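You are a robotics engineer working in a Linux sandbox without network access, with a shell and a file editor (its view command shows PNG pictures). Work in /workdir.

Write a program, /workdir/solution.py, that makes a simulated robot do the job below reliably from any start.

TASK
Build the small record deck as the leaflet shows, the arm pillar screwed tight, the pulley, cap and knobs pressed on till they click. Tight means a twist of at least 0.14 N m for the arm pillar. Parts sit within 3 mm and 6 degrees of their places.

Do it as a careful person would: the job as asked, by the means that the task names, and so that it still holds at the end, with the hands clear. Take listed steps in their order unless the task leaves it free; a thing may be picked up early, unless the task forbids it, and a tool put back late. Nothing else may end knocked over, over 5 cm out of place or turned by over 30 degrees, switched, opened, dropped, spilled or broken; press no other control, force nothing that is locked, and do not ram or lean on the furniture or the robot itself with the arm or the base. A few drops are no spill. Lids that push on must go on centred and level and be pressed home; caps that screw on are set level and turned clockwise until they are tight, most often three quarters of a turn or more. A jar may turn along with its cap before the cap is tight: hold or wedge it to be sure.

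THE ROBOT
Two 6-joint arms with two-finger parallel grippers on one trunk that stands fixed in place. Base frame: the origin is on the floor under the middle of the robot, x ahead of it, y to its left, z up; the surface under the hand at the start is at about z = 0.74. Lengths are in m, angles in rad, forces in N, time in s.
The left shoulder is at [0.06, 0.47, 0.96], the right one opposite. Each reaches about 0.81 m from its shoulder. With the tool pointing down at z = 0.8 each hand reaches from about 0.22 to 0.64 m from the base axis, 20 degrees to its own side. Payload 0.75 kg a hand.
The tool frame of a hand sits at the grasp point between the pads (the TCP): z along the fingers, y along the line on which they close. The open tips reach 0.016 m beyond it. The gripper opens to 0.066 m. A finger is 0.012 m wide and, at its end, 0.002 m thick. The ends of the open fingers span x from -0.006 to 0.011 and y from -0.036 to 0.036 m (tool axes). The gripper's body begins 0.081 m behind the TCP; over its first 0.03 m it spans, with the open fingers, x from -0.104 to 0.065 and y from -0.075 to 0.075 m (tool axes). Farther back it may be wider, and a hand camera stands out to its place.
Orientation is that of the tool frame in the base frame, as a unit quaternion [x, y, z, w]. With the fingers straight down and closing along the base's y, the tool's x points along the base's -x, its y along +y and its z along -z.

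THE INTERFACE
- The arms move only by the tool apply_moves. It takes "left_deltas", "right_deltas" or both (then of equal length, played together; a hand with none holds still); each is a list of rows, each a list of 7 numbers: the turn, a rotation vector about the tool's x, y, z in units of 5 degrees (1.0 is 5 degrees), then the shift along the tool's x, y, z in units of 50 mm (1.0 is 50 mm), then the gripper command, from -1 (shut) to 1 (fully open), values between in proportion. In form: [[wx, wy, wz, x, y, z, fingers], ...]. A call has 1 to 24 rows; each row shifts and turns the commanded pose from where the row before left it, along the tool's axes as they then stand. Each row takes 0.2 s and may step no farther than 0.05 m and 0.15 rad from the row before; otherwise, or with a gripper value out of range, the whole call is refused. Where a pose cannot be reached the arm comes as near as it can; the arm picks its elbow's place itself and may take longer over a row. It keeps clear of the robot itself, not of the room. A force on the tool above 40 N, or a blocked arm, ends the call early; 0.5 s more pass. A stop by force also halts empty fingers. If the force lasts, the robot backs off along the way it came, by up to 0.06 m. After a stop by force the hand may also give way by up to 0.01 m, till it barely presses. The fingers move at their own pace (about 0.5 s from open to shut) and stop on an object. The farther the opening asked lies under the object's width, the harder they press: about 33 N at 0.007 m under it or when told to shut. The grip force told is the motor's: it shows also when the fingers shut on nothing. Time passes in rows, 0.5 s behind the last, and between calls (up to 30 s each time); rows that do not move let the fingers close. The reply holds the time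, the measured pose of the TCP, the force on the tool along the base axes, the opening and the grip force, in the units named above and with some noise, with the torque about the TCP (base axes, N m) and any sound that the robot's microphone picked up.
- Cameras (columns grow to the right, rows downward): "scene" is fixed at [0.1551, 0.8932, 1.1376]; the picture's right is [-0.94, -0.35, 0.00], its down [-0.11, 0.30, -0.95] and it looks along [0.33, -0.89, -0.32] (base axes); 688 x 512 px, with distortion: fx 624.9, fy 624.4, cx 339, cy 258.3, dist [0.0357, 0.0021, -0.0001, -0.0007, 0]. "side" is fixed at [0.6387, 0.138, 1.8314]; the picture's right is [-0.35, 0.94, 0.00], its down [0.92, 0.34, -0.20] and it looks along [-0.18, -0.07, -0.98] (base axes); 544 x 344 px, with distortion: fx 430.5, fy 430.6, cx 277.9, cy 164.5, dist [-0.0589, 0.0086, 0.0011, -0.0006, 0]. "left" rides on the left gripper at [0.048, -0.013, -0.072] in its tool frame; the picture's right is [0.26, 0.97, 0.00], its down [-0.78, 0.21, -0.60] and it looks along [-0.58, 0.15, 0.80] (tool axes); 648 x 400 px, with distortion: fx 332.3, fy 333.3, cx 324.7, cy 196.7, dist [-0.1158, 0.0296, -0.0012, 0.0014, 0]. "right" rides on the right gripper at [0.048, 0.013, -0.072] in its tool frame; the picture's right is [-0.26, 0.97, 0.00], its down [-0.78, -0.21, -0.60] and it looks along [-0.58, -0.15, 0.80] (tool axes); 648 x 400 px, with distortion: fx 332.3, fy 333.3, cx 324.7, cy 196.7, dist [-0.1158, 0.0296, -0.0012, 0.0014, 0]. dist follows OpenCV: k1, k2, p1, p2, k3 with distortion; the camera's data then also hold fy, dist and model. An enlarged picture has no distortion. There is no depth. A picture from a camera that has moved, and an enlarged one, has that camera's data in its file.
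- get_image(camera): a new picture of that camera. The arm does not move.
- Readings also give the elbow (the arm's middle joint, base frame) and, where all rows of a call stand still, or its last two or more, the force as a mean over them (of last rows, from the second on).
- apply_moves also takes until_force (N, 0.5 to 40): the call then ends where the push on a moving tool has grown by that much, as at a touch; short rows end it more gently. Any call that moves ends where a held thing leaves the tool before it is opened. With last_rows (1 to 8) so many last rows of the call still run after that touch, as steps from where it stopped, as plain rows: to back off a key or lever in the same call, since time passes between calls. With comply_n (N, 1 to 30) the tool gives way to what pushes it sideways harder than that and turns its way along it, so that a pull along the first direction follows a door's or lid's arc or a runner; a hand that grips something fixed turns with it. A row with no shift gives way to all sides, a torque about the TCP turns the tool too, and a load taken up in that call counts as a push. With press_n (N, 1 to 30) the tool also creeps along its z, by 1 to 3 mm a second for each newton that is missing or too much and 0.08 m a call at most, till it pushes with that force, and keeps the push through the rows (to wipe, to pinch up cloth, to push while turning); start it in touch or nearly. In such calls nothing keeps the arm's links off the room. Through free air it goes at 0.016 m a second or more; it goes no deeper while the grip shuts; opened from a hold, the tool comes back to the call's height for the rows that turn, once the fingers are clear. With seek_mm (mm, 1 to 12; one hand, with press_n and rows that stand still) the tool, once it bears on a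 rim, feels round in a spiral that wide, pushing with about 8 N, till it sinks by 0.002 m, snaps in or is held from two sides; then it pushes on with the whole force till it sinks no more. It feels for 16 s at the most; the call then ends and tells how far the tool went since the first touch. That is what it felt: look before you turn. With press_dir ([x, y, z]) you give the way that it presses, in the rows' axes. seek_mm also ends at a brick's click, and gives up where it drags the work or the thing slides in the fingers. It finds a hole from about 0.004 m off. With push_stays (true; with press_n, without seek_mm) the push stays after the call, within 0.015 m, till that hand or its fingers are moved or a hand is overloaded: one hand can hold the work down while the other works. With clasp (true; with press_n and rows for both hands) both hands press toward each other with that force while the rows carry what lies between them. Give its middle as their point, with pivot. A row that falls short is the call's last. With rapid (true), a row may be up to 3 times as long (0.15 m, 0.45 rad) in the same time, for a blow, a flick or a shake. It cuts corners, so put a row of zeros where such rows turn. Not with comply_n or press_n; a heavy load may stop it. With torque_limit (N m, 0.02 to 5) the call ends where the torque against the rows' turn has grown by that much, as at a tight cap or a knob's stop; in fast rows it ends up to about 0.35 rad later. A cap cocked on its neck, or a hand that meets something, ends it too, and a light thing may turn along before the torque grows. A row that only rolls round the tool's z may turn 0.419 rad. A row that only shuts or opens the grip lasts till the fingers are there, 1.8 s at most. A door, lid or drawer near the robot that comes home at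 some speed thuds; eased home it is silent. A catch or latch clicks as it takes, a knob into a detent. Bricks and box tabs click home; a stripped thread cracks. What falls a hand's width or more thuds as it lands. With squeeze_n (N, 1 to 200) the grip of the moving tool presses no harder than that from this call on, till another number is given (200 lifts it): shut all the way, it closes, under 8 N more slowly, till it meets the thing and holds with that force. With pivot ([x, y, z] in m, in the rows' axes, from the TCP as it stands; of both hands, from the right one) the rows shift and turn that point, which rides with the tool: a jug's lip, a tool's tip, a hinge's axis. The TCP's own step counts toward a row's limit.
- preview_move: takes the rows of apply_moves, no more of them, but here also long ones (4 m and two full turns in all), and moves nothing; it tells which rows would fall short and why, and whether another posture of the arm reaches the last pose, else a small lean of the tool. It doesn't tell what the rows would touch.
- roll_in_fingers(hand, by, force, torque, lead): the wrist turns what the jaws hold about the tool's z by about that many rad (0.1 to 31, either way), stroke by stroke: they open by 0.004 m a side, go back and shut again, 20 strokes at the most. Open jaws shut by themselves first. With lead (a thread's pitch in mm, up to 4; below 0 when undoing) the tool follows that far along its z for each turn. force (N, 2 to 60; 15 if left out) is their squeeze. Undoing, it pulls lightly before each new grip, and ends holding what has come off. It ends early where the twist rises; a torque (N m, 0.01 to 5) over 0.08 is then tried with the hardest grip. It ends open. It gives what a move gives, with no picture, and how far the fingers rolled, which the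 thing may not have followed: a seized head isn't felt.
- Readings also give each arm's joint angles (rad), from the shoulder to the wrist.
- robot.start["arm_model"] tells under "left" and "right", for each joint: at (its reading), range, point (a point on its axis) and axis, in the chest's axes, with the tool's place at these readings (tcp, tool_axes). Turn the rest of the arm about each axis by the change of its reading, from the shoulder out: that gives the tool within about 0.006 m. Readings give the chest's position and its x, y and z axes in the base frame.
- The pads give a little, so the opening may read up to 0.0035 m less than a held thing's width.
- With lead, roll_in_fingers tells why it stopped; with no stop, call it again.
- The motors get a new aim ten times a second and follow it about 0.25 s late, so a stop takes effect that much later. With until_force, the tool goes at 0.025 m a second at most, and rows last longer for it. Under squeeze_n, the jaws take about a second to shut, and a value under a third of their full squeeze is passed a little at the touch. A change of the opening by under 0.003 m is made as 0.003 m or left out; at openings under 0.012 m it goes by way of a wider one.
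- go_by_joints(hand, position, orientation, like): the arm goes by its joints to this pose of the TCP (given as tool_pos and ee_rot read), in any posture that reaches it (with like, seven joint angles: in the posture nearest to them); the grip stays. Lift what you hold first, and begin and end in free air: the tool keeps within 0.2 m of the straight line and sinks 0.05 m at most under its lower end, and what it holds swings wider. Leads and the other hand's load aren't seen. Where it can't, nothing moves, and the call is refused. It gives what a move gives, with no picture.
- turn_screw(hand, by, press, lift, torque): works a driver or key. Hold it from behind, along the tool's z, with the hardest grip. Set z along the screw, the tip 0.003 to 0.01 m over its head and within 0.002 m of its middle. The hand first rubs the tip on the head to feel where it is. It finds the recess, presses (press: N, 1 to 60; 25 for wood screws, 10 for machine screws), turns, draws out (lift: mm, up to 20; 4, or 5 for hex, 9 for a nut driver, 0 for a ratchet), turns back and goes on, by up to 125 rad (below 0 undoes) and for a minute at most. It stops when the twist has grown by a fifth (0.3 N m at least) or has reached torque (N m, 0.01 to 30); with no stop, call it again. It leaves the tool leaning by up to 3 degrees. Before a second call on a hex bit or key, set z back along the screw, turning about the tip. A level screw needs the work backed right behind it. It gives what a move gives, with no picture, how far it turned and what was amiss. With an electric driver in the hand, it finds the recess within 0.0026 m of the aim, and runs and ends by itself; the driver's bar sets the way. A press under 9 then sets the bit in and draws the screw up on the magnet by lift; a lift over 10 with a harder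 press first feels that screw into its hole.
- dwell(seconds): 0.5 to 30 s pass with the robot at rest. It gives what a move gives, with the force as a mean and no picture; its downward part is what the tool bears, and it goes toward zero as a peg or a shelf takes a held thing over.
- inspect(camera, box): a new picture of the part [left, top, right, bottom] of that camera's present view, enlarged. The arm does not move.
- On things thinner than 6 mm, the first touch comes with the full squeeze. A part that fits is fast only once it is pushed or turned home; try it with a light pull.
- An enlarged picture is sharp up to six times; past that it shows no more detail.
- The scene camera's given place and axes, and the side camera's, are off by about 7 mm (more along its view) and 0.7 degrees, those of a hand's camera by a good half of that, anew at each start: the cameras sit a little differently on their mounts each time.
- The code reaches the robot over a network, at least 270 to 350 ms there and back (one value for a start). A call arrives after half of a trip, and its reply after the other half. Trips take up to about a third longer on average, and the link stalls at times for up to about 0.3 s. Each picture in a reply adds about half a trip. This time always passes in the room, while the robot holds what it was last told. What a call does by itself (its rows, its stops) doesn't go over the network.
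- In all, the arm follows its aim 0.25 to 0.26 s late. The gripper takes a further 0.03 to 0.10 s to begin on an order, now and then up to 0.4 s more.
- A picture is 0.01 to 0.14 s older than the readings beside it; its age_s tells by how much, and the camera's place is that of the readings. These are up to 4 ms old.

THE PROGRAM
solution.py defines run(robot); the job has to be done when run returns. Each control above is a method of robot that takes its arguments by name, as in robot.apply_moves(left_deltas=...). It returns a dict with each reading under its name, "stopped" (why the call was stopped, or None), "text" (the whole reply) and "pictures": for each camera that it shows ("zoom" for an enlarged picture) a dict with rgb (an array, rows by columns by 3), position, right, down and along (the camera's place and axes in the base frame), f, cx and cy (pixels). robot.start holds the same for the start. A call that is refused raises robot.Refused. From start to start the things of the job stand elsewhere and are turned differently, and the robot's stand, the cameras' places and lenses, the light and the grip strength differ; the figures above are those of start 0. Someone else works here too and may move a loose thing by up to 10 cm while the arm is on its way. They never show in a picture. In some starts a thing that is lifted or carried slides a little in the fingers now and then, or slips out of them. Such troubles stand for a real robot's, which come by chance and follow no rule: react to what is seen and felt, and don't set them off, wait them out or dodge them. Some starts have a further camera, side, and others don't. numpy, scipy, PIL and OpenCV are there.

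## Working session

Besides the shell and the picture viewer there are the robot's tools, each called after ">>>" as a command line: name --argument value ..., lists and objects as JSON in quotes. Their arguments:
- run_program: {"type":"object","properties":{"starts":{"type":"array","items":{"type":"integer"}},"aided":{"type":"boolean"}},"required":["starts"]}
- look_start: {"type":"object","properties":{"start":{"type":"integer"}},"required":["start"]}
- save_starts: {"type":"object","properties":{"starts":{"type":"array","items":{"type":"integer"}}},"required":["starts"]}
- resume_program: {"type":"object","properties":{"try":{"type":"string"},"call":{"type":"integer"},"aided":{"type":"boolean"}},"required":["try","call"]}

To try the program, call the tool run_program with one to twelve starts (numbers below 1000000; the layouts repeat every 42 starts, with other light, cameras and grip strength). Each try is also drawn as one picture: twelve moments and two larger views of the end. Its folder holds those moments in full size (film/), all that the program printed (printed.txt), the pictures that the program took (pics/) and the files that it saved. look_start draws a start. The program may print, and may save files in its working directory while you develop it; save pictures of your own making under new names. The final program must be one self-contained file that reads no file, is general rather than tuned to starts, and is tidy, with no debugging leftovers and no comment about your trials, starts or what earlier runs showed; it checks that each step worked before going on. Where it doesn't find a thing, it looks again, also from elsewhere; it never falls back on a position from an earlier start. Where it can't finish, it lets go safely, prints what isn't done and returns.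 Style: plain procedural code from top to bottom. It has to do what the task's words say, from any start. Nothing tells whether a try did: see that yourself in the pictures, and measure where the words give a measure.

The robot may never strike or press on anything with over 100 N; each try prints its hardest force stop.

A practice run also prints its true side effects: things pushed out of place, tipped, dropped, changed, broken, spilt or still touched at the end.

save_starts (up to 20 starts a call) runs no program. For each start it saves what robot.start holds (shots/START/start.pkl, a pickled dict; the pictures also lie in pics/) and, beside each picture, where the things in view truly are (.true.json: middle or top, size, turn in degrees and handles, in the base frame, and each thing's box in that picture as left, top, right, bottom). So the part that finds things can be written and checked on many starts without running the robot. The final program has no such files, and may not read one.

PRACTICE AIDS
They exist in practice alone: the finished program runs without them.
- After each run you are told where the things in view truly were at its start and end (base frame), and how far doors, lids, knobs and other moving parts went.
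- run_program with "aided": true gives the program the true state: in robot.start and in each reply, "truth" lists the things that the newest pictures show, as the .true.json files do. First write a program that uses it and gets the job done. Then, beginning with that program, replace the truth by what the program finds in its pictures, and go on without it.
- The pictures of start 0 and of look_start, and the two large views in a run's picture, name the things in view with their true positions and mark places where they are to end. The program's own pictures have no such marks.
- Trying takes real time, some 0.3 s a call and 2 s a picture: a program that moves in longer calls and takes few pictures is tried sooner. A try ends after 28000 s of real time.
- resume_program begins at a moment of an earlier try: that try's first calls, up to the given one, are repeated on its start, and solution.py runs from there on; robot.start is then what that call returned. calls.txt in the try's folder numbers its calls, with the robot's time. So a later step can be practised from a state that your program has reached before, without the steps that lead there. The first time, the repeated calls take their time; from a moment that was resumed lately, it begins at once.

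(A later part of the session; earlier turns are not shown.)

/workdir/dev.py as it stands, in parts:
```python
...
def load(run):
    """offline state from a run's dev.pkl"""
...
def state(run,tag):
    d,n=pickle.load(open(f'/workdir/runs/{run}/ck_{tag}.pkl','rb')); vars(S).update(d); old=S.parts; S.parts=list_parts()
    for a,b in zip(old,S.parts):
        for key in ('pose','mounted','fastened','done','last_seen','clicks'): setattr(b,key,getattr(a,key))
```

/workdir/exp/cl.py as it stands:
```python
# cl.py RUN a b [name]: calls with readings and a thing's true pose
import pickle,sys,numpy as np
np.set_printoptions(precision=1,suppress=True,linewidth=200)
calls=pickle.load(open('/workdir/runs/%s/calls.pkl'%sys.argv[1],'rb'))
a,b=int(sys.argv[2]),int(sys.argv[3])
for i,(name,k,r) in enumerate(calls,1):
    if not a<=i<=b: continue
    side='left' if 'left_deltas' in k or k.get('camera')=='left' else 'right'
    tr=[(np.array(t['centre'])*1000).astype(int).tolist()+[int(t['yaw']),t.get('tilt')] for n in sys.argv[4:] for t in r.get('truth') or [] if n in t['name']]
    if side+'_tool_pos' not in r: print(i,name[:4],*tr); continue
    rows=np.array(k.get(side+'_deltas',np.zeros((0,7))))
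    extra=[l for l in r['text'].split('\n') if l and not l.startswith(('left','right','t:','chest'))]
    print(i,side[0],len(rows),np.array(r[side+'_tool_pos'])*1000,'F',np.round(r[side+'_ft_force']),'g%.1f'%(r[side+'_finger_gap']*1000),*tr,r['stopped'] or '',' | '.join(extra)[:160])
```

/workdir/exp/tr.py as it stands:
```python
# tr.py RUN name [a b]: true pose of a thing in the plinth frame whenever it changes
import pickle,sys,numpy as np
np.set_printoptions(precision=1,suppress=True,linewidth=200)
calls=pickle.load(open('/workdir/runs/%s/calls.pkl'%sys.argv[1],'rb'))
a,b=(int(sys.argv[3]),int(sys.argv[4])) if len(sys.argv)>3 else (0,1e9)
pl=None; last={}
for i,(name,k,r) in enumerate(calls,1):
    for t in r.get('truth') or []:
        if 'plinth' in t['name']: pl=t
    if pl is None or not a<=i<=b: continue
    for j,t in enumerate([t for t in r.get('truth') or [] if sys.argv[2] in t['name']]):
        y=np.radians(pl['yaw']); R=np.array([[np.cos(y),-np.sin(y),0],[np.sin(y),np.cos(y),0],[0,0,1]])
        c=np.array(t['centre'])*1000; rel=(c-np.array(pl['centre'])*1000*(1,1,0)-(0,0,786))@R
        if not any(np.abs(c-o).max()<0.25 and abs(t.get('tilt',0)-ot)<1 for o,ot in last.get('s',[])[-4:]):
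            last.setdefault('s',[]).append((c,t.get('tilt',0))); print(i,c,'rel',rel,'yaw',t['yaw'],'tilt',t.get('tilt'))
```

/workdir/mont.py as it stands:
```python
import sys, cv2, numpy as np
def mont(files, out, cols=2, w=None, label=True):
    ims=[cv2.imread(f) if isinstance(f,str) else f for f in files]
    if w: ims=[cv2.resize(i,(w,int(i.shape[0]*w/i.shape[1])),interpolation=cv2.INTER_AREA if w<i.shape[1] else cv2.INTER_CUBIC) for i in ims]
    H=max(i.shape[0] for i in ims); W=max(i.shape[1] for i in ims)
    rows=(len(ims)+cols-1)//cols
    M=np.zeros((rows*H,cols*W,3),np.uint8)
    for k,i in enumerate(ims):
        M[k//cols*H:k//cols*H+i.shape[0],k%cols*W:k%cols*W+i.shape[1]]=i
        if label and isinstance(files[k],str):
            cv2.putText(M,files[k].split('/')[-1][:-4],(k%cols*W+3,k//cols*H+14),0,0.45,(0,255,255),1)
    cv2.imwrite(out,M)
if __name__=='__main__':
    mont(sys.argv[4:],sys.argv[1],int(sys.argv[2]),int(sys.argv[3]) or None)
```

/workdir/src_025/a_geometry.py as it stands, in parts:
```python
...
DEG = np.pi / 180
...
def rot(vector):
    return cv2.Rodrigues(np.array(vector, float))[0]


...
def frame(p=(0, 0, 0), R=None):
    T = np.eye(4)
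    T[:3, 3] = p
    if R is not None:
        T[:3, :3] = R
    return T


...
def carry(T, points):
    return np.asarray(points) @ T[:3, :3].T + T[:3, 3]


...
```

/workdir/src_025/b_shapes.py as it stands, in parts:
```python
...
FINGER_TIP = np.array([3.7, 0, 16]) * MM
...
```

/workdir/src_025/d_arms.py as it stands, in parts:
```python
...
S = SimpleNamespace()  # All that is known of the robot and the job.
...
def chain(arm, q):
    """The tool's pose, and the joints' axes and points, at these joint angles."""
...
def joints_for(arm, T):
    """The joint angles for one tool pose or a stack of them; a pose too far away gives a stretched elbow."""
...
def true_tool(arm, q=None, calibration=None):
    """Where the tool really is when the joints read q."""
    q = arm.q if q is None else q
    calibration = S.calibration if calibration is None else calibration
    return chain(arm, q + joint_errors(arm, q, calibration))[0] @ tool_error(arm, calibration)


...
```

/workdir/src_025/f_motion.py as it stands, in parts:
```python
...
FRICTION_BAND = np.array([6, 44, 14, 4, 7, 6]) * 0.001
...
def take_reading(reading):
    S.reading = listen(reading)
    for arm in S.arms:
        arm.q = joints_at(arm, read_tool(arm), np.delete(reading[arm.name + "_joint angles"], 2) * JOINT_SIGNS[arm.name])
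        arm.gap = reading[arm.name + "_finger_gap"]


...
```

```bash
cd /workdir && ./py exp/tr.py 026_start13 board | cut -c1-80 | head; ./py exp/tr.py 026_start13 plinth | cut -c1-80 | head -30
```

```text
1 [475. -40. 756.] rel [-39.7  10.4 -30. ] yaw -90.0 tilt 0
296 [489. -35. 756.] rel [-39.3  10.8 -30. ] yaw -88.0 tilt 0
379 [489. -36. 756.] rel [  1.6  41.  -30. ] yaw -88.0 tilt 0
427 [483. -34. 756.] rel [  2.7  41.9 -30. ] yaw -89.0 tilt 0
554 [483. -33. 756.] rel [  2.8  42.9 -30. ] yaw -89.0 tilt 0
678 [484. -33. 756.] rel [  3.5  46.9 -30. ] yaw -89.0 tilt 0
984 [477. -32. 756.] rel [  4.7  48.9 -30. ] yaw -90.0 tilt 0
998 [477. -31. 756.] rel [  5.7  49.8 -30. ] yaw -90.0 tilt 0
1000 [468. -30. 756.] rel [  4.  49. -30.] yaw -91.0 tilt 0
1 [515. -49. 776.] rel [  0.   0. -10.] yaw 2.0 tilt 0
296 [529. -43. 776.] rel [  0.   0. -10.] yaw 4.0 tilt 0
313 [526. -47. 776.] rel [  0.   0. -10.] yaw 5.0 tilt 0
314 [521. -50. 776.] rel [  0.   0. -10.] yaw 5.0 tilt 0
315 [515. -56. 776.] rel [  0.   0. -10.] yaw 5.0 tilt 0
316 [511. -60. 776.] rel [  0.   0. -10.] yaw 5.0 tilt 0
317 [506. -64. 776.] rel [  0.   0. -10.] yaw 5.0 tilt 0
318 [501. -68. 776.] rel [  0.   0. -10.] yaw 5.0 tilt 0
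319 [496. -73. 776.] rel [  0.   0. -10.] yaw 6.0 tilt 0
320 [491. -77. 776.] rel [  0.   0. -10.] yaw 5.0 tilt 0
427 [484. -76. 776.] rel [  0.   0. -10.] yaw 5.0 tilt 0
465 [484. -75. 776.] rel [  0.   0. -10.] yaw 5.0 tilt 0
588 [484. -77. 776.] rel [  0.   0. -10.] yaw 4.0 tilt 0
621 [483. -78. 776.] rel [  0.   0. -10.] yaw 4.0 tilt 0
632 [484. -78. 776.] rel [  0.   0. -10.] yaw 4.0 tilt 0
645 [483. -79. 776.] rel [  0.   0. -10.] yaw 4.0 tilt 0
677 [483. -80. 776.] rel [  0.   0. -10.] yaw 3.0 tilt 0
699 [482. -80. 776.] rel [  0.   0. -10.] yaw 3.0 tilt 0
710 [482. -82. 776.] rel [  0.   0. -10.] yaw 3.0 tilt 0
741 [481. -82. 776.] rel [  0.   0. -10.] yaw 3.0 tilt 0
984 [474. -81. 776.] rel [  0.   0. -10.] yaw 2.0 tilt 0
993 [473. -81. 776.] rel [  0.   0. -10.] yaw 2.0 tilt 0
1000 [464. -79. 776.] rel [  0.   0. -10.] yaw 0.0 tilt 0
1159 [464. -80. 776.] rel [  0.   0. -10.] yaw 0.0 tilt 0
```

```bash
cd /workdir && ./py exp/cl.py 026_start13 291 300 "arm rest" board | cut -c1-150; ls runs/026_start13/n/16[0-3]*.jpg; python3 mont.py tmp/m.jpg 3 520 runs/026_start13/n/16[0-2]*.jpg
```

```text
291 r 17 [ 420.7 -406.1  845.7] F [-6. -0.  0.] g66.0 [430, -375, 776, -90, 0] [475, -40, 756, -90, 0]  
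292 insp [430, -375, 776, -90, 0] [475, -40, 756, -90, 0]
293 r 24 [ 411.6 -361.4  811.9] F [-29. -12.  12.] g19.8 [432, -373, 777, -90, 9] [475, -40, 756, -90, 0]  
294 r 1 [ 411.8 -361.2  811.9] F [-28. -13.  11.] g19.5 [432, -373, 777, -90, 9] [475, -40, 756, -90, 0]  
295 insp [432, -373, 777, -90, 9] [475, -40, 756, -90, 0]
296 r 18 [ 411.7 -357.5  812.8] F [ 4.  2. -0.] g43.4 [457, -372, 776, -88, 1] [489, -35, 756, -88, 0] stopped in row 2 (right hand): the force on the
297 r 18 [442.7 -70.8 950.6] F [-2. -1.  1.] g65.8 [457, -372, 776, -88, 0] [489, -35, 756, -88, 0]  stops so far: 1, the hardest at 44 N
298 get_ [457, -372, 776, -88, 0] [489, -35, 756, -88, 0]
299 r 5 [439.6 -68.7 953. ] F [10. 10.  3.] g65.8 [457, -372, 776, -88, 0] [489, -35, 756, -88, 0]  stops so far: 1, the hardest at 44 N
300 get_ [457, -372, 776, -88, 0] [489, -35, 756, -88, 0]
runs/026_start13/n/160_examine_rest0.jpg
runs/026_start13/n/160_examine_rest1.jpg
runs/026_start13/n/162_measure_rest0.jpg
```

View /workdir/tmp/m.jpg

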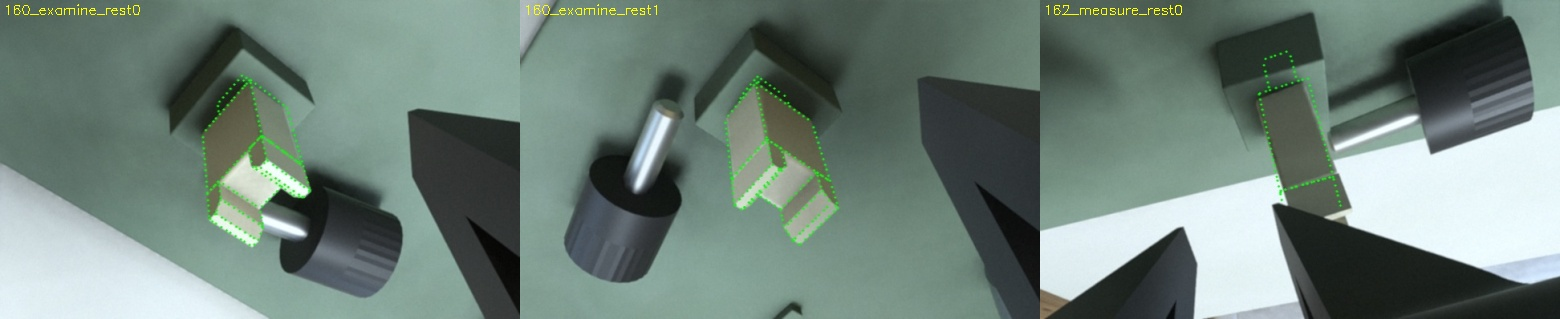

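```bash
cd /workdir && cat > exp/rp.py <<'E'
# rp.py RUN TAG a b: replays commanded rows of calls a..b from the reading before a
from dev import *
np.set_printoptions(precision=2)
run,tag,a,b=sys.argv[1],sys.argv[2],int(sys.argv[3]),int(sys.argv[4]); state(run,tag)
calls=pickle.load(open(f'/workdir/runs/{run}/calls.pkl','rb'))
i=a-2
while 'left_tool_pos' not in calls[i][2]: i-=1
take_reading(calls[i][2]); arm=S.arms['right_deltas' in calls[a-1][1]]; T=chain(arm,arm.q-arm.lag-FRICTION_BAND/2)[0]
def show(tag,q): t=true_tool(arm,q); print(tag,'q',q,'tip',(carry(t,FINGER_TIP)*1000).round(),'z',t[:3,2],'y',t[:3,1])
show('read',arm.q)
for n in range(a,b+1):
    name,k,r=calls[n-1]
    if name!='apply_moves': continue
    for row in k[arm.name+'_deltas']:
        T=T@frame(np.array(row[3:6])*0.05,rot(np.array(row[:3])*5*DEG)); show(n,joints_for(arm,T)+arm.lag+FRICTION_BAND/2)
    take_reading(r); show('read',arm.q)
E
./py exp/rp.py 026_start13 4rest 293 294 | sed -E 's/ +/ /g; s/\[ /[/g; s/ \]/]/g'
```

```text
read q [0.13 0.24 2.02 0.11 0.85 -0.8] tip [422. -409. 829.] z [0.03 0.05 -1.] y [-0.78 0.62 0.01]
293 q [0.14 0.25 2.02 0.1 0.86 -0.73] tip [421. -407. 827.] z [0.02 0.04 -1.] y [-0.75 0.66 0.01]
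293 q [0.16 0.27 2. 0.07 0.88 -0.58] tip [420. -404. 824.] z [0. 0.01 -1.] y [-0.67 0.74 0.01]
293 q [0.18 0.29 1.99 0.04 0.9 -0.42] tip [418. -401. 821.] z [-0.01 -0.01 -1.] y [-0.59 0.81 -0.]
293 q [0.2 0.3 1.97 0.01 0.92 -0.27] tip [417. -399. 819.] z [-0.03 -0.04 -1.] y [-0.49 0.87 -0.02]
293 q [0.22 0.32 1.96 -0.02 0.94 -0.12] tip [416. -397. 817.] z [-0.04 -0.07 -1.] y [-0.39 0.92 -0.05]
293 q [0.24 0.33 1.94 -0.05 0.96 0.03] tip [415. -394. 815.] z [-0.06 -0.1 -0.99] y [-0.28 0.96 -0.08]
293 q [0.26 0.35 1.93 -0.08 0.98 0.19] tip [415. -392. 813.] z [-0.07 -0.14 -0.99] y [-0.17 0.98 -0.12]
293 q [0.28 0.37 1.91 -0.11 1. 0.34] tip [414. -390. 811.] z [-0.08 -0.17 -0.98] y [-0.06 0.98 -0.16]
293 q [0.3 0.38 1.9 -0.14 1.02 0.49] tip [414. -388. 809.] z [-0.08 -0.2 -0.98] y [0.05 0.98 -0.21]
293 q [0.32 0.4 1.89 -0.17 1.04 0.63] tip [414. -386. 808.] z [-0.09 -0.23 -0.97] y [0.16 0.96 -0.25]
293 q [0.34 0.41 1.87 -0.2 1.06 0.78] tip [415. -384. 806.] z [-0.09 -0.27 -0.96] y [0.27 0.92 -0.28]
293 q [0.36 0.43 1.86 -0.23 1.08 0.93] tip [415. -382. 805.] z [-0.09 -0.3 -0.95] y [0.37 0.87 -0.31]
293 q [0.38 0.44 1.84 -0.26 1.1 1.07] tip [416. -381. 804.] z [-0.09 -0.33 -0.94] y [0.47 0.82 -0.33]
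293 q [0.4 0.46 1.83 -0.29 1.12 1.22] tip [417. -379. 803.] z [-0.09 -0.36 -0.93] y [0.57 0.75 -0.35]
293 q [0.42 0.48 1.82 -0.31 1.14 1.36] tip [418. -377. 802.] z [-0.08 -0.4 -0.91] y [0.65 0.67 -0.35]
293 q [0.44 0.49 1.8 -0.34 1.16 1.51] tip [420. -375. 802.] z [-0.08 -0.43 -0.9] y [0.73 0.59 -0.34]
293 q [0.46 0.51 1.79 -0.37 1.18 1.65] tip [421. -373. 801.] z [-0.07 -0.46 -0.89] y [0.81 0.5 -0.32]
293 q [0.47 0.52 1.77 -0.4 1.2 1.79] tip [423. -371. 801.] z [-0.06 -0.49 -0.87] y [0.87 0.41 -0.29]
293 q [0.49 0.54 1.76 -0.42 1.22 1.93] tip [425. -368. 801.] z [-0.05 -0.52 -0.85] y [0.92 0.32 -0.24]
293 q [0.51 0.55 1.75 -0.45 1.24 2.07] tip [427. -366. 801.] z [-0.03 -0.55 -0.84] y [0.96 0.22 -0.19]
293 q [0.53 0.57 1.73 -0.48 1.26 2.21] tip [429. -364. 801.] z [-0.02 -0.57 -0.82] y [0.98 0.14 -0.12]
293 q [0.55 0.58 1.72 -0.51 1.27 2.35] tip [431. -361. 801.] z [-0. -0.6 -0.8] y [1. 0.05 -0.04]
293 q [0.55 0.59 1.72 -0.52 1.28 2.4] tip [432. -360. 802.] z [0. -0.61 -0.79] y [1. 0.02 -0.01]
293 q [0.56 0.59 1.71 -0.52 1.28 2.42] tip [432. -360. 802.] z [0. -0.61 -0.79] y [1. 0.01 -0.]
read q [0.54 0.59 1.73 -0.48 1.31 2.41] tip [418. -366. 799.] z [-0.06 -0.61 -0.79] y [1. -0.03 -0.05]
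294 q [0.56 0.59 1.71 -0.52 1.28 2.43] tip [433. -359. 802.] z [0. -0.61 -0.79] y [1. 0.01 0.]
read q [0.54 0.59 1.73 -0.48 1.31 2.42] tip [418. -366. 799.] z [-0.06 -0.61 -0.79] y [1. -0.04 -0.04]
```

```bash
cd /workdir && W=130 ./lg 026_start13 5pillar 6arm "close|plinth|measure" | cut -c1-140 | head -60
```

```text
387 CHECKPOINT 5pillar 387
391 #240 examine pillar merit 0.67 edge 0.82 n 450 at [489.65 -388.08 763.49] axis [-0.96 -0.26 -0.] 
391 #241 plan pillar ('right', 1, (0.06), (1.79))
407 #254 down pillar [-1.6 -1.24 -0.1 -3.7 -0.8 7.3]
414 #255 examine pillar merit 0.67 edge 0.77 n 532 at [497.39 -380.04 763.28] axis [-0.49 -0.87 -0.] 
414 #256 plan pillar ('right', 52, (0.17), (0.41))
435 #270 examine pillar merit 0.66 edge 0.77 n 495 at [490.68 -380.79 763.22] axis [-0.51 -0.86 0.] 
435 #271 plan pillar ('right', 48, (0.16), (0.45))
459 #292 slide pillar [12.93 12.73 -0.9 1.02 0. 4. 4. 0.9]
460 #293 slide pillar [10.73 11.77 -0.56 0.77 0. 3. 1.8 0.9]
461 #294 slide pillar [8.73 10.36 -0.25 0.03 0. -14. -11.8 3.6]
462 #295 slide pillar [6.73 10.28 -0.57 -0.21 0. -7.3 -6.2 6.5]
463 #296 slide pillar [4.73 9.31 -3.01 -1.37 0. 3.3 3.6 9.4]
464 #297 slide pillar [-1.27 7.9 -4.29 -2.26 0. -12.1 -12.2 9.5]
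476 #304 seated pillar [107.73 55.2 7.61]
476 #305 error pillar [7.12 5.13 12.59]
485 #312 seated pillar [105.01 54.84 11.32]
485 #313 error pillar [10.9 2.15 10.89]
485 #314 plan pillar ('right', 31, (0.28), (0.57))
509 #328 down pillar [0.65 -0.33 -1.03 -3.2 -0.2 4.3]
517 #329 examine pillar merit 0.63 edge 0.79 n 501 at [501.03 -379.58 774.96] axis [-0. -0. 1.] 
517 #330 plan pillar ('right', 38, (0.27), (0.46))
536 #348 slide pillar [13.55 13.32 0.41 -0.43 0. -10.3 -8.9 1.7]
537 #349 slide pillar [11.32 12.02 -1.89 -1.76 0. -11.3 -8.9 1.5]
538 #350 slide pillar [9.32 12.01 -2.08 -1.78 0. -6.6 -6.5 1.9]
539 #351 slide pillar [7.32 12.07 -3.6 -3.01 0. -0.2 -0.6 2.6]
540 #352 slide pillar [5.32 12. -4.33 -3.93 0. -3.5 -4.3 5.4]
547 #356 seated pillar [104.97 54.99 5.24]
547 #357 error pillar [5.04 0.06 0.13]
547 #358 stroke pillar ('right', (59.99999999999999), 37.999993367564024)
555 #364 turn pillar ([0.04, 0.09], [([0.585, -0.012, 0.815], -97.0)])
567 #371 turn pillar ([-0.01, 0.08], [([0.585, -0.013, 0.815], -157.0)])
578 #377 turn pillar ([0.03, 0.04], [([0.585, -0.014, 0.815], 142.0)])
588 #382 turn pillar ([0.05, 0.12], [([0.585, -0.015, 0.815], 83.0)])
599 #388 turn pillar ([0.03, 0.06], [([0.584, -0.014, 0.815], 22.0)])
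610 #394 turn pillar ([0.05, 0.08], [([0.584, -0.015, 0.814], -37.0)])
621 #400 turn pillar ([0.01, 0.08], [([0.584, -0.016, 0.814], -97.0)])
634 #408 turn pillar ([0.02, 0.04], [([0.584, -0.017, 0.814], -157.0)])
645 #414 turn pillar ([0.02, 0.09], [([0.584, -0.017, 0.814], 143.0)])
658 #422 turn pillar ([0.03, 0.07], [([0.584, -0.018, 0.814], 83.0)])
677 #435 turn pillar ([0.03, 0.07], [([0.584, -0.019, 0.813], 23.0)])
688 #441 turn pillar ([0.02, 0.04], [([0.584, -0.019, 0.813], -37.0)])
699 #447 turn pillar ([0.01, 0.07], [([0.584, -0.02, 0.813], -96.0)])
710 #453 turn pillar ([0.03, 0.05], [([0.584, -0.022, 0.813], -157.0)])
720 #458 turn pillar ([0.04, 0.06], [([0.584, -0.022, 0.813], 143.0)])
730 #463 turn pillar ([0.02, 0.09], [([0.584, -0.022, 0.812], 83.0)])
741 #469 turn pillar ([0.04, 0.07], [([0.584, -0.022, 0.812], 23.0)])
752 #475 turn pillar ([0.02, 0.1], [([0.584, -0.023, 0.812], -37.0)])
763 #481 turn pillar ([0.03, 0.06], [([0.584, -0.023, 0.812], -97.0)])
774 #487 turn pillar ([0.06, 0.03], [([0.584, -0.023, 0.811], -158.0)])
785 #493 turn pillar ([0.0, 0.03], [([0.584, -0.023, 0.811], 142.0)])
797 #500 turn pillar ([0.05, 0.07], [([0.584, -0.023, 0.811], 82.0)])
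809 #507 turn pillar ([0.0, 0.08], [([0.584, -0.023, 0.811], 22.0)])
821 #514 turn pillar ([0.03, 0.15], [([0.584, -0.023, 0.811], -38.0)])
833 #522 turn pillar ([0.15, 0.36], [([0.583, -0.023, 0.811], -56.0)])
839 #525 seated pillar [104.71 55.13 0.28]
839 #526 error pillar [0.08 0.34 0.21]
```

```bash
cd /workdir && W=125 ./lg 026_start13 6arm zzz "close|plinth" | head -70; grep -c SETBACK runs/026_start13/log.txt
```

```text
840 CHECKPOINT 6arm 840
844 #527 examine arm merit 0.48 edge 0.58 n 540 at [529.74 -228.26 770.07] axis [-0. -0. 1.] 
844 #528 plan arm ('right', 32, (0.64), (1.21))
846 #529 measure arm merit 0.51 edge 0.61 n 168 moved [-0.78 -0.42 0.38 -0.11 0.58 0.01] 
853 #534 measure arm merit 0.60 edge 0.69 n 178 moved [-1.23 0.21 0.25 0.05 0.77 0.05] 
853 #535 measure arm merit 0.61 edge 0.69 n 177 moved [-1.28 0.18 0.38 -0.02 0.94 0.09] 
857 #536 measure arm merit 0.64 edge 0.74 n 179 moved [-0.21 -1.37 0.23 -0.95 0.01 -0.03] 
857 #537 measure arm merit 0.63 edge 0.74 n 177 moved [-0.12 -1.47 0.43 -1.25 -0.25 0.] 
860 #540 measure arm merit 0.63 edge 0.73 n 191 moved [0.06 0.02 -0.04 -0.17 -0.04 -0.08] 
860 #541 measure arm merit 0.62 edge 0.73 n 188 moved [0.11 -0.05 0.06 -0.4 -0.22 -0.04] 
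869 #550 slide arm [28.53 31.03 -0.87 -1.15 -0. 0.6 0.4 -1.2]
878 #559 slide arm [25. 25.78 -0.09 -0.55 -0. 11.7 5.9 3.]
879 #560 slide arm [23. 25.6 -0.41 -1.04 -0. 10.4 6.1 3.7]
882 #564 slide arm [24.74 23.71 0.1 0.68 0. 10.2 6. 3.3]
883 #565 slide arm [21.71 23.75 -0.02 0.43 0. 9.5 4.2 5.1]
884 #566 slide arm [19.71 23.3 -0.44 -0.18 -0. 7.7 3.7 5.9]
885 #567 slide arm [17.71 23.32 -0.56 -0.61 -0. -12.8 -9.4 3.]
886 ! apply_moves stopped in row 4 (right hand): it sank and bears again, or is held from two sides; the commanded pose is no
886 #568 seek arm (array([18.76, -2.12, -6.24, -0.]), array([-8.1, -4.4, -2.7]), 'stopped in row 4 (right hand): it sank and 
898 #572 measure arm merit 0.14 edge 0.25 n 244 moved [-0.16 -0.63 -0.44 -0.54 -0.02 -12.63] 
898 #573 measure arm merit 0.24 edge 0.27 n 243 moved [-1.96 -3.95 0.15 -13.22 4.85 -10.92] 
908 #577 measure arm merit 0.14 edge 0.26 n 245 moved [-0.15 -0.58 -0.64 -0.36 0.07 -12.5] 
908 #578 measure arm merit 0.25 edge 0.29 n 239 moved [-1.57 -2.6 -1.45 -7.66 3.74 -10.61] 
935 #587 examine arm merit 0.40 edge 0.58 n 625 at [577.11 -253.57 772.13] axis [-0.64 -0.18 0.74] 
935 #588 plan arm ('right', 31, (0.33), (0.59))
937 #589 measure arm merit 0.38 edge 0.51 n 195 moved [-0.21 -0.32 -0.63 -0.54 0.17 -0.43] 
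945 #595 measure arm merit 0.16 edge 0.19 n 201 moved [-0.34 1.32 0.24 9.33 1.83 -9.81] 
945 #596 measure arm merit 0.17 edge 0.20 n 193 moved [-0.22 1.83 0.41 13.17 -1.63 -5.39] 
955 #600 measure arm merit 0.28 edge 0.25 n 230 moved [0.63 0.16 0.94 -0.25 0.05 -20.53] 
955 #601 measure arm merit 0.44 edge 0.52 n 220 moved [-0.13 1.74 -5.59 11.56 -1.16 -22.6] 
965 #606 measure arm merit 0.37 edge 0.43 n 218 moved [0.07 -0.11 0.33 0.58 0.24 0.03] 
965 #607 measure arm merit 0.42 edge 0.49 n 232 moved [-0.05 1.01 4.72 7.3 3.93 -0.81] 
967 #608 down arm [-0.76 -0.52 -1.73 0.5 -0.1 3.8]
974 #609 examine arm merit 0.49 edge 0.66 n 461 at [499.76 -379.57 757.83] axis [0.03 -0.07 1.] 
974 #610 plan arm ('right', 49, (0.16), (0.44))
976 #611 measure arm merit 0.33 edge 0.41 n 186 moved [0.18 -0.57 -0.21 0.25 0.54 -0.12] 
987 #620 examine arm merit 0.49 edge 0.65 n 528 at [487.79 -378.81 757.52] axis [0. -0.09 1.] 
987 #621 plan arm ('right', 43, (0.15), (0.48))
990 #622 measure arm merit 0.37 edge 0.45 n 193 moved [-0.19 -0.01 -0.63 0.69 0.47 -0.19] 
1003 #633 examine arm merit 0.51 edge 0.68 n 485 at [473.08 -377.91 757.17] axis [0.01 -0.09 1.] 
1003 #634 plan arm ('right', 43, (0.19), (0.51))
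1005 #635 measure arm merit 0.37 edge 0.46 n 200 moved [0.03 -0.22 -0.12 0.41 -0.53 -0.1] 
1013 #641 measure arm merit 0.20 edge 0.21 n 178 moved [0.2 0.12 1.17 0.68 1.32 -14.35] 
1013 #642 measure arm merit 0.40 edge 0.42 n 159 moved [0.08 0.66 0.8 -0.37 1.58 -22.95] 
1015 #643 measure arm merit 0.41 edge 0.47 n 159 moved [-0.15 -0.09 -0.66 -0.39 -0.1 0.39] 
1015 #644 measure arm merit 0.41 edge 0.47 n 160 moved [-0.2 -0.13 -0.66 -0.42 -0.03 0.45] 
1017 #645 down arm [2.07 -1. 1.04 -5.7 -1.6 7.2]
1025 #646 examine arm merit 0.52 edge 0.67 n 462 at [504.04 -381.99 757.43] axis [0.04 -0.08 1.] 
1025 #647 plan arm ('right', 47, (0.15), (0.44))
1027 #648 measure arm merit 0.37 edge 0.45 n 183 moved [-0.11 -0.22 -0.37 0.41 0.52 -0.23] 
1034 #653 measure arm merit 0.12 edge 0.16 n 168 moved [0.43 -0.3 -0.6 -0.14 0.5 -6.59] 
1034 #654 measure arm merit 0.26 edge 0.28 n 227 moved [1.52 -0.75 -1.03 -0.35 0.72 -21.29] 
1036 #655 measure arm merit 0.40 edge 0.43 n 226 moved [-0.24 -0.72 0.79 -0.85 0.03 -2.95] 
1036 #656 measure arm merit 0.48 edge 0.55 n 225 moved [-0.75 -1.17 1.5 -2.05 0.82 -2.17] 
1038 #657 down arm [2.21 -1.34 2.28 -6. -1.3 6.1]
1045 #658 examine arm merit 0.48 edge 0.63 n 535 at [503.39 -381.32 755.53] axis [0.01 -0.08 1.] 
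1045 #659 plan arm ('right', 53, (0.22), (0.5))
1048 #660 measure arm merit 0.37 edge 0.45 n 205 moved [-1.21 -0.08 -0.78 0.98 0.28 -0.07] 
1062 #671 measure arm merit 0.10 edge 0.18 n 172 moved [-0.15 0.6 -0.17 0.04 0.58 -6.57] 
1062 #672 measure arm merit 0.43 edge 0.51 n 217 moved [0.44 -1.24 2.49 -2.59 0.16 -24.35] 
1064 #673 measure arm merit 0.45 edge 0.53 n 215 moved [0.14 -0.14 0.04 0.29 0.14 -0.1] 
1064 #674 measure arm merit 0.46 edge 0.53 n 216 moved [0.2 -0.06 0.02 0.52 -0.53 -0.07] 
1066 #675 down arm [1.97 0.55 1.94 -2.7 -1.5 8.6]
1073 #676 examine arm merit 0.48 edge 0.65 n 519 at [502.66 -379.31 757.55] axis [0.01 -0.09 1.] 
1073 #677 plan arm ('right', 47, (0.16), (0.44))
1075 #678 measure arm merit 0.38 edge 0.45 n 194 moved [-0.23 0.2 -0.38 0.42 0.36 -0.28] 
1082 #683 measure arm merit 0.17 edge 0.19 n 228 moved [0.21 -1.29 0.3 0.03 1.56 -15.27] 
1082 #684 measure arm merit 0.44 edge 0.51 n 225 moved [0.44 -3.32 0.54 -2.19 2.6 -22.36] 
1084 #685 measure arm merit 0.48 edge 0.55 n 228 moved [0.12 0.04 -0. -0.18 -0.15 0.06] 
1084 #686 measure arm merit 0.48 edge 0.55 n 229 moved [0.58 -0.51 1.18 0.28 0.26 -0.01] 
16
```

```bash
cd /workdir && cat exp/ta.py | head -30; ./py exp/tr.py 026_start13 "tone arm" 855 900 | cut -c1-100 | awk 'NR%2==1' | head -24
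```

```text
import pickle,sys,re,glob,numpy as np
from scipy.spatial.transform import Rotation as R
for run in sorted(glob.glob('/workdir/runs/02[25]_*')):
    calls=pickle.load(open(run+'/calls.pkl','rb'))
    for l in open(run+'/log.txt'):
        if ' closed arm' in l:
            i=int(l.split()[0]); a,b=calls[i-2][2],calls[i-1][2]; side='left' if 'left_deltas' in calls[i-1][1] else 'right'
            g=lambda r,n:[t for t in r['truth'] if n in t['name']][0]
            M=R.from_quat(a[side+'_ee_rot']).as_matrix(); cl=np.degrees(np.arctan2(M[1,1],M[0,1]))
            d=(cl-g(a,'tone arm')['yaw']+90)%180-90
            bo=[np.array(g(r,'board')['centre'])*1000 for r in (calls[i-5][2],a,b,calls[i][2])]
            print(run[-11:],'off %.0f tilt %.0f turned %.0f'%(d,np.degrees(np.arccos(-M[2,2])),g(b,'tone arm')['yaw']-g(a,'tone arm')['yaw']),'z',g(a,'tone arm')['centre'][2],'board',[(x-bo[0])[:2].round().tolist() for x in bo[1:]],'F',np.round(b[side+'_ft_force']))
855 [621. -88. 913.] rel [139.5 -13.3 127. ] yaw 53.0 tilt 36
859 [585. -57. 847.] rel [105.2  19.5  61. ] yaw 3.0 tilt 1
862 [585. -59. 841.] rel [105.1  17.5  55. ] yaw 3.0 tilt 1
864 [586. -59. 843.] rel [106.1  17.5  57. ] yaw 3.0 tilt 1
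866 [585. -58. 842.] rel [105.1  18.5  56. ] yaw 3.0 tilt 1
868 [586. -57. 847.] rel [106.2  19.5  61. ] yaw 3.0 tilt 2
870 [586. -58. 845.] rel [106.1  18.5  59. ] yaw 3.0 tilt 1
874 [585. -60. 843.] rel [105.   16.5  57. ] yaw 3.0 tilt 1
876 [584. -58. 842.] rel [104.1  18.6  56. ] yaw 2.0 tilt 1
878 [586. -58. 842.] rel [106.1  18.5  56. ] yaw 2.0 tilt 2
880 [585. -57. 846.] rel [105.2  19.5  60. ] yaw 1.0 tilt 1
882 [585. -59. 841.] rel [105.1  17.5  55. ] yaw 1.0 tilt 1
884 [584. -59. 844.] rel [104.1  17.6  58. ] yaw -1.0 tilt 5
886 [582. -51. 857.] rel [102.5  25.7  71. ] yaw -9.0 tilt 31
888 [582. -49. 879.] rel [102.6  27.7  93. ] yaw -8.0 tilt 30
890 [ 339. -464. 1191.] rel [-161.8 -374.   405. ] yaw 89.0 tilt 89
893 [ 337. -465. 1190.] rel [-163.8 -374.9  404. ] yaw 89.0 tilt 89
897 [580. -57. 868.] rel [100.2  19.8  82. ] yaw -10.0 tilt 34
900 [ 340. -461. 1183.] rel [-160.6 -371.1  397. ] yaw 89.0 tilt 88
```

```bash
cd /workdir && sed -i 's/02\[25\]_/02[256]_/' exp/ta.py && ./py exp/ta.py | cut -c1-60; ./py exp/cl.py 026_start13 858 886 "tone arm" | cut -c1-90; grep -A14 "^ 860 " runs/026_start13/log.txt | grep close | cut -c1-70
```

```text
/022_start0 off -43 tilt 9 turned -6 z 0.77 board [[0.0, 0.0
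/022_start0 off -42 tilt 16 turned -3 z 0.829 board [[0.0, 0
022_start17 off 42 tilt 12 turned 9 z 0.77 board [[0.0, 0.0]
/022_start2 off -20 tilt 12 turned 0 z 0.77 board [[0.0, 0.0
/022_start4 off 22 tilt 10 turned 2 z 0.77 board [[0.0, 0.0]
/022_start8 off 20 tilt 1 turned 1 z 0.77 board [[0.0, 0.0],
/025_start1 off -39 tilt 4 turned -5 z 0.77 board [[0.0, 0.0
/025_start1 off -19 tilt 22 turned 0 z 0.757 board [[0.0, 0.
025_start11 off 39 tilt 17 turned 5 z 0.77 board [[0.0, 0.0]
025_start12 off 38 tilt 8 turned 11 z 0.77 board [[0.0, 0.0]
025_start12 off -3 tilt 7 turned 0 z 0.757 board [[0.0, 0.0]
/025_start5 off 39 tilt 3 turned 2 z 0.77 board [[0.0, 0.0],
/025_start6 off 17 tilt 11 turned 0 z 0.77 board [[0.0, 0.0]
/025_start9 off 42 tilt 3 turned 3 z 0.77 board [[0.0, 0.0],
026_start12 off 20 tilt 7 turned 0 z 0.77 board [[0.0, 0.0],
026_start12 off -25 tilt 8 turned 0 z 0.757 board [[0.0, 0.0
026_start13 off -24 tilt 30 turned 0 z 0.77 board [[0.0, 0.0
026_start13 off -54 tilt 30 turned 330 z 0.772 board [[0.0, 
026_start13 off 65 tilt 46 turned -26 z 0.758 board [[0.0, 0
026_start13 off 65 tilt 50 turned -10 z 0.758 board [[0.0, 0
026_start13 off 66 tilt 57 turned -13 z 0.758 board [[0.0, 0
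026_start13 off 65 tilt 50 turned -28 z 0.758 board [[0.0, 0
026_start13 off 65 tilt 49 turned 10 z 0.758 board [[0.0, 0.
026_start13 off 65 tilt 49 turned 1 z 0.758 board [[0.0, 0.0
026_start13 off 88 tilt 5 turned 1 z 0.756 board [[0.0, 0.0]
026_start13 off 65 tilt 36 turned 15 z 0.758 board [[0.0, 0.
026_start13 off 66 tilt 38 turned -57 z 0.758 board [[0.0, 0
026_start13 off 65 tilt 44 turned -20 z 0.758 board [[0.0, 0
026_start13 off 65 tilt 43 turned 5 z 0.758 board [[0.0, 0.0
026_start13 off 66 tilt 44 turned 52 z 0.758 board [[0.0, 0.
/026_start3 off 19 tilt 9 turned 0 z 0.77 board [[0.0, 0.0],
/026_start7 off -25 tilt 54 turned -1 z 0.77 board [[0.0, 0.
858 get_ [587, -59, 858, 2, 1]
859 r 6 [584.  -31.4 863.8] F [13.  9. -1.] g20.8 [585, -57, 847, 3, 1]  stops so far: 1, 
860 get_ [585, -57, 847, 3, 1]
861 r 2 [583.1 -32.4 860.1] F [14.  9. -1.] g20.8 [584, -57, 843, 3, 1]  stops so far: 1, 
862 r 2 [583.6 -33.7 857.7] F [ 8.  6. -1.] g20.8 [585, -59, 841, 3, 1]  stops so far: 1, 
863 r 2 [584.8 -33.4 861.7] F [-5. -4. -3.] g20.8 [586, -58, 845, 3, 1]  stops so far: 1, 
864 r 2 [584.7 -33.7 859.6] F [14.  9. -1.] g20.8 [586, -59, 843, 3, 1]  stops so far: 1, 
865 r 2 [584.  -33.1 860. ] F [ 6.  5. -1.] g20.8 [585, -58, 843, 3, 1]  stops so far: 1, 
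866 r 2 [584.3 -32.7 858.5] F [13.  8. -0.] g20.8 [585, -58, 842, 3, 1]  stops so far: 1, 
867 r 2 [585.1 -34.  858.9] F [ 1.  1. -3.] g20.8 [586, -59, 842, 3, 1]  stops so far: 1, 
868 r 2 [585.2 -32.  863.5] F [-7. -5. -3.] g20.8 [586, -57, 847, 3, 2]  stops so far: 1, 
869 r 2 [585.5 -32.1 864. ] F [ 1.  0. -1.] g20.8 [587, -57, 847, 3, 2]  stops so far: 1, 
870 r 2 [585.2 -33.1 862.3] F [11.  8. -0.] g20.8 [586, -58, 845, 3, 1]  stops so far: 1, 
871 r 2 [585.2 -33.3 862.3] F [11.  8.  0.] g20.8 [586, -58, 845, 3, 1]  stops so far: 1, 
872 r 2 [585.3 -33.3 861.5] F [11.  7.  0.] g20.8 [586, -58, 845, 3, 1]  stops so far: 1, 
873 r 2 [584.1 -35.2 854.2] F [14. 10. -1.] g20.8 [585, -60, 837, 3, 1]  stops so far: 1, 
874 r 2 [584.3 -34.8 859.5] F [-5. -4. -3.] g20.8 [585, -60, 843, 3, 1]  stops so far: 1, 
875 r 2 [584.1 -34.  858. ] F [10.  7. -0.] g20.8 [585, -59, 841, 2, 1]  stops so far: 1, 
876 r 2 [583.6 -33.3 858.5] F [-6. -3. -2.] g20.8 [584, -58, 842, 2, 1]  stops so far: 1, 
877 r 2 [583.8 -32.8 860. ] F [-7. -4. -2.] g20.8 [585, -58, 843, 3, 1]  stops so far: 1, 
878 r 2 [584.8 -32.8 858.7] F [12.  6.  3.] g20.8 [586, -58, 842, 2, 2]  stops so far: 1, 
879 r 2 [585.1 -32.4 858.5] F [10.  6.  4.] g20.5 [585, -57, 843, 1, 1]  stops so far: 1, 
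880 r 2 [584.9 -32.5 861.6] F [-9. -6. -2.] g20.5 [585, -57, 846, 1, 1]  stops so far: 1, 
881 r 2 [585.  -33.4 859.7] F [9. 6. 0.] g20.5 [585, -58, 844, 2, 1]  stops so far: 1, the
882 r 2 [584.7 -34.1 856.7] F [10.  6.  3.] g20.5 [585, -59, 841, 1, 1]  stops so far: 1, 
883 r 2 [584.8 -33.9 856.7] F [10.  4.  5.] g20.5 [585, -59, 842, 1, 1]  stops so far: 1, 
884 r 2 [585.2 -33.4 856.2] F [8. 4. 6.] g20.5 [584, -59, 844, -1, 5]  stops so far: 1, th
885 r 2 [585.3 -33.  856.2] F [-13.  -9.   3.] g20.5 [584, -58, 844, -1, 5]  stops so far:
886 r 4 [586.7 -27.8 851.4] F [-8. -4. -3.] g20.5 [582, -51, 857, -9, 31] stopped in row 4
 860 2646 #542 close plinth  [ 0.39 -2.17 -0.    4.89]
 861 2648 #543 close plinth  [ 1.72 -0.61 -0.    1.01]
 862 2650 #544 close plinth  [ 1.29  0.7   0.   -1.42]
 863 2651 #545 close plinth  [-0.03  0.32  0.    2.63]
 864 2652 #546 close plinth  [0.11 0.64 0.   0.53]
 865 2653 #547 close plinth  [ 0.8   0.02 -0.    0.93]
 866 2655 #548 close plinth  [ 0.47 -0.44 -0.   -0.5 ]
 867 2658 #549 close plinth  [-0.33  0.85  0.   -0.13]
 869 2661 #551 close plinth  [-0.87 -1.15 -0.    5.03]
 870 2662 #552 close plinth  [-0.5  -0.08 -0.    3.29]
 871 2663 #553 close plinth  [-0.5   0.07  0.    3.29]
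 872 2664 #554 close plinth  [-0.58  0.08  0.    2.5 ]
 873 2666 #555 close plinth  [ 0.83  1.99  0.   -4.88]
 874 2669 #556 close plinth  [0.5  1.64 0.   0.44]
```

```bash
cd /workdir && ls && wc -l src/*.py 2>/dev/null
```

```text
bundle.py
dev.py
ed.py
exp
final.py
lg
mk
mont.py
pics
py
runs
shots
solution.py
sq
src
src_019
src_022
src_025
start0
tmp
    92 src/a_geometry.py
   176 src/b_shapes.py
   228 src/c_vision.py
   101 src/d_arms.py
    97 src/e_room.py
   233 src/f_motion.py
   301 src/g_looking.py
   113 src/h_parts.py
   139 src/i_planning.py
   212 src/j_finding.py
   355 src/k_handling.py
   121 src/l_fastening.py
    98 src/m_room.py
   178 src/n_job.py
    69 src/y_dev.py
  2513 total
```

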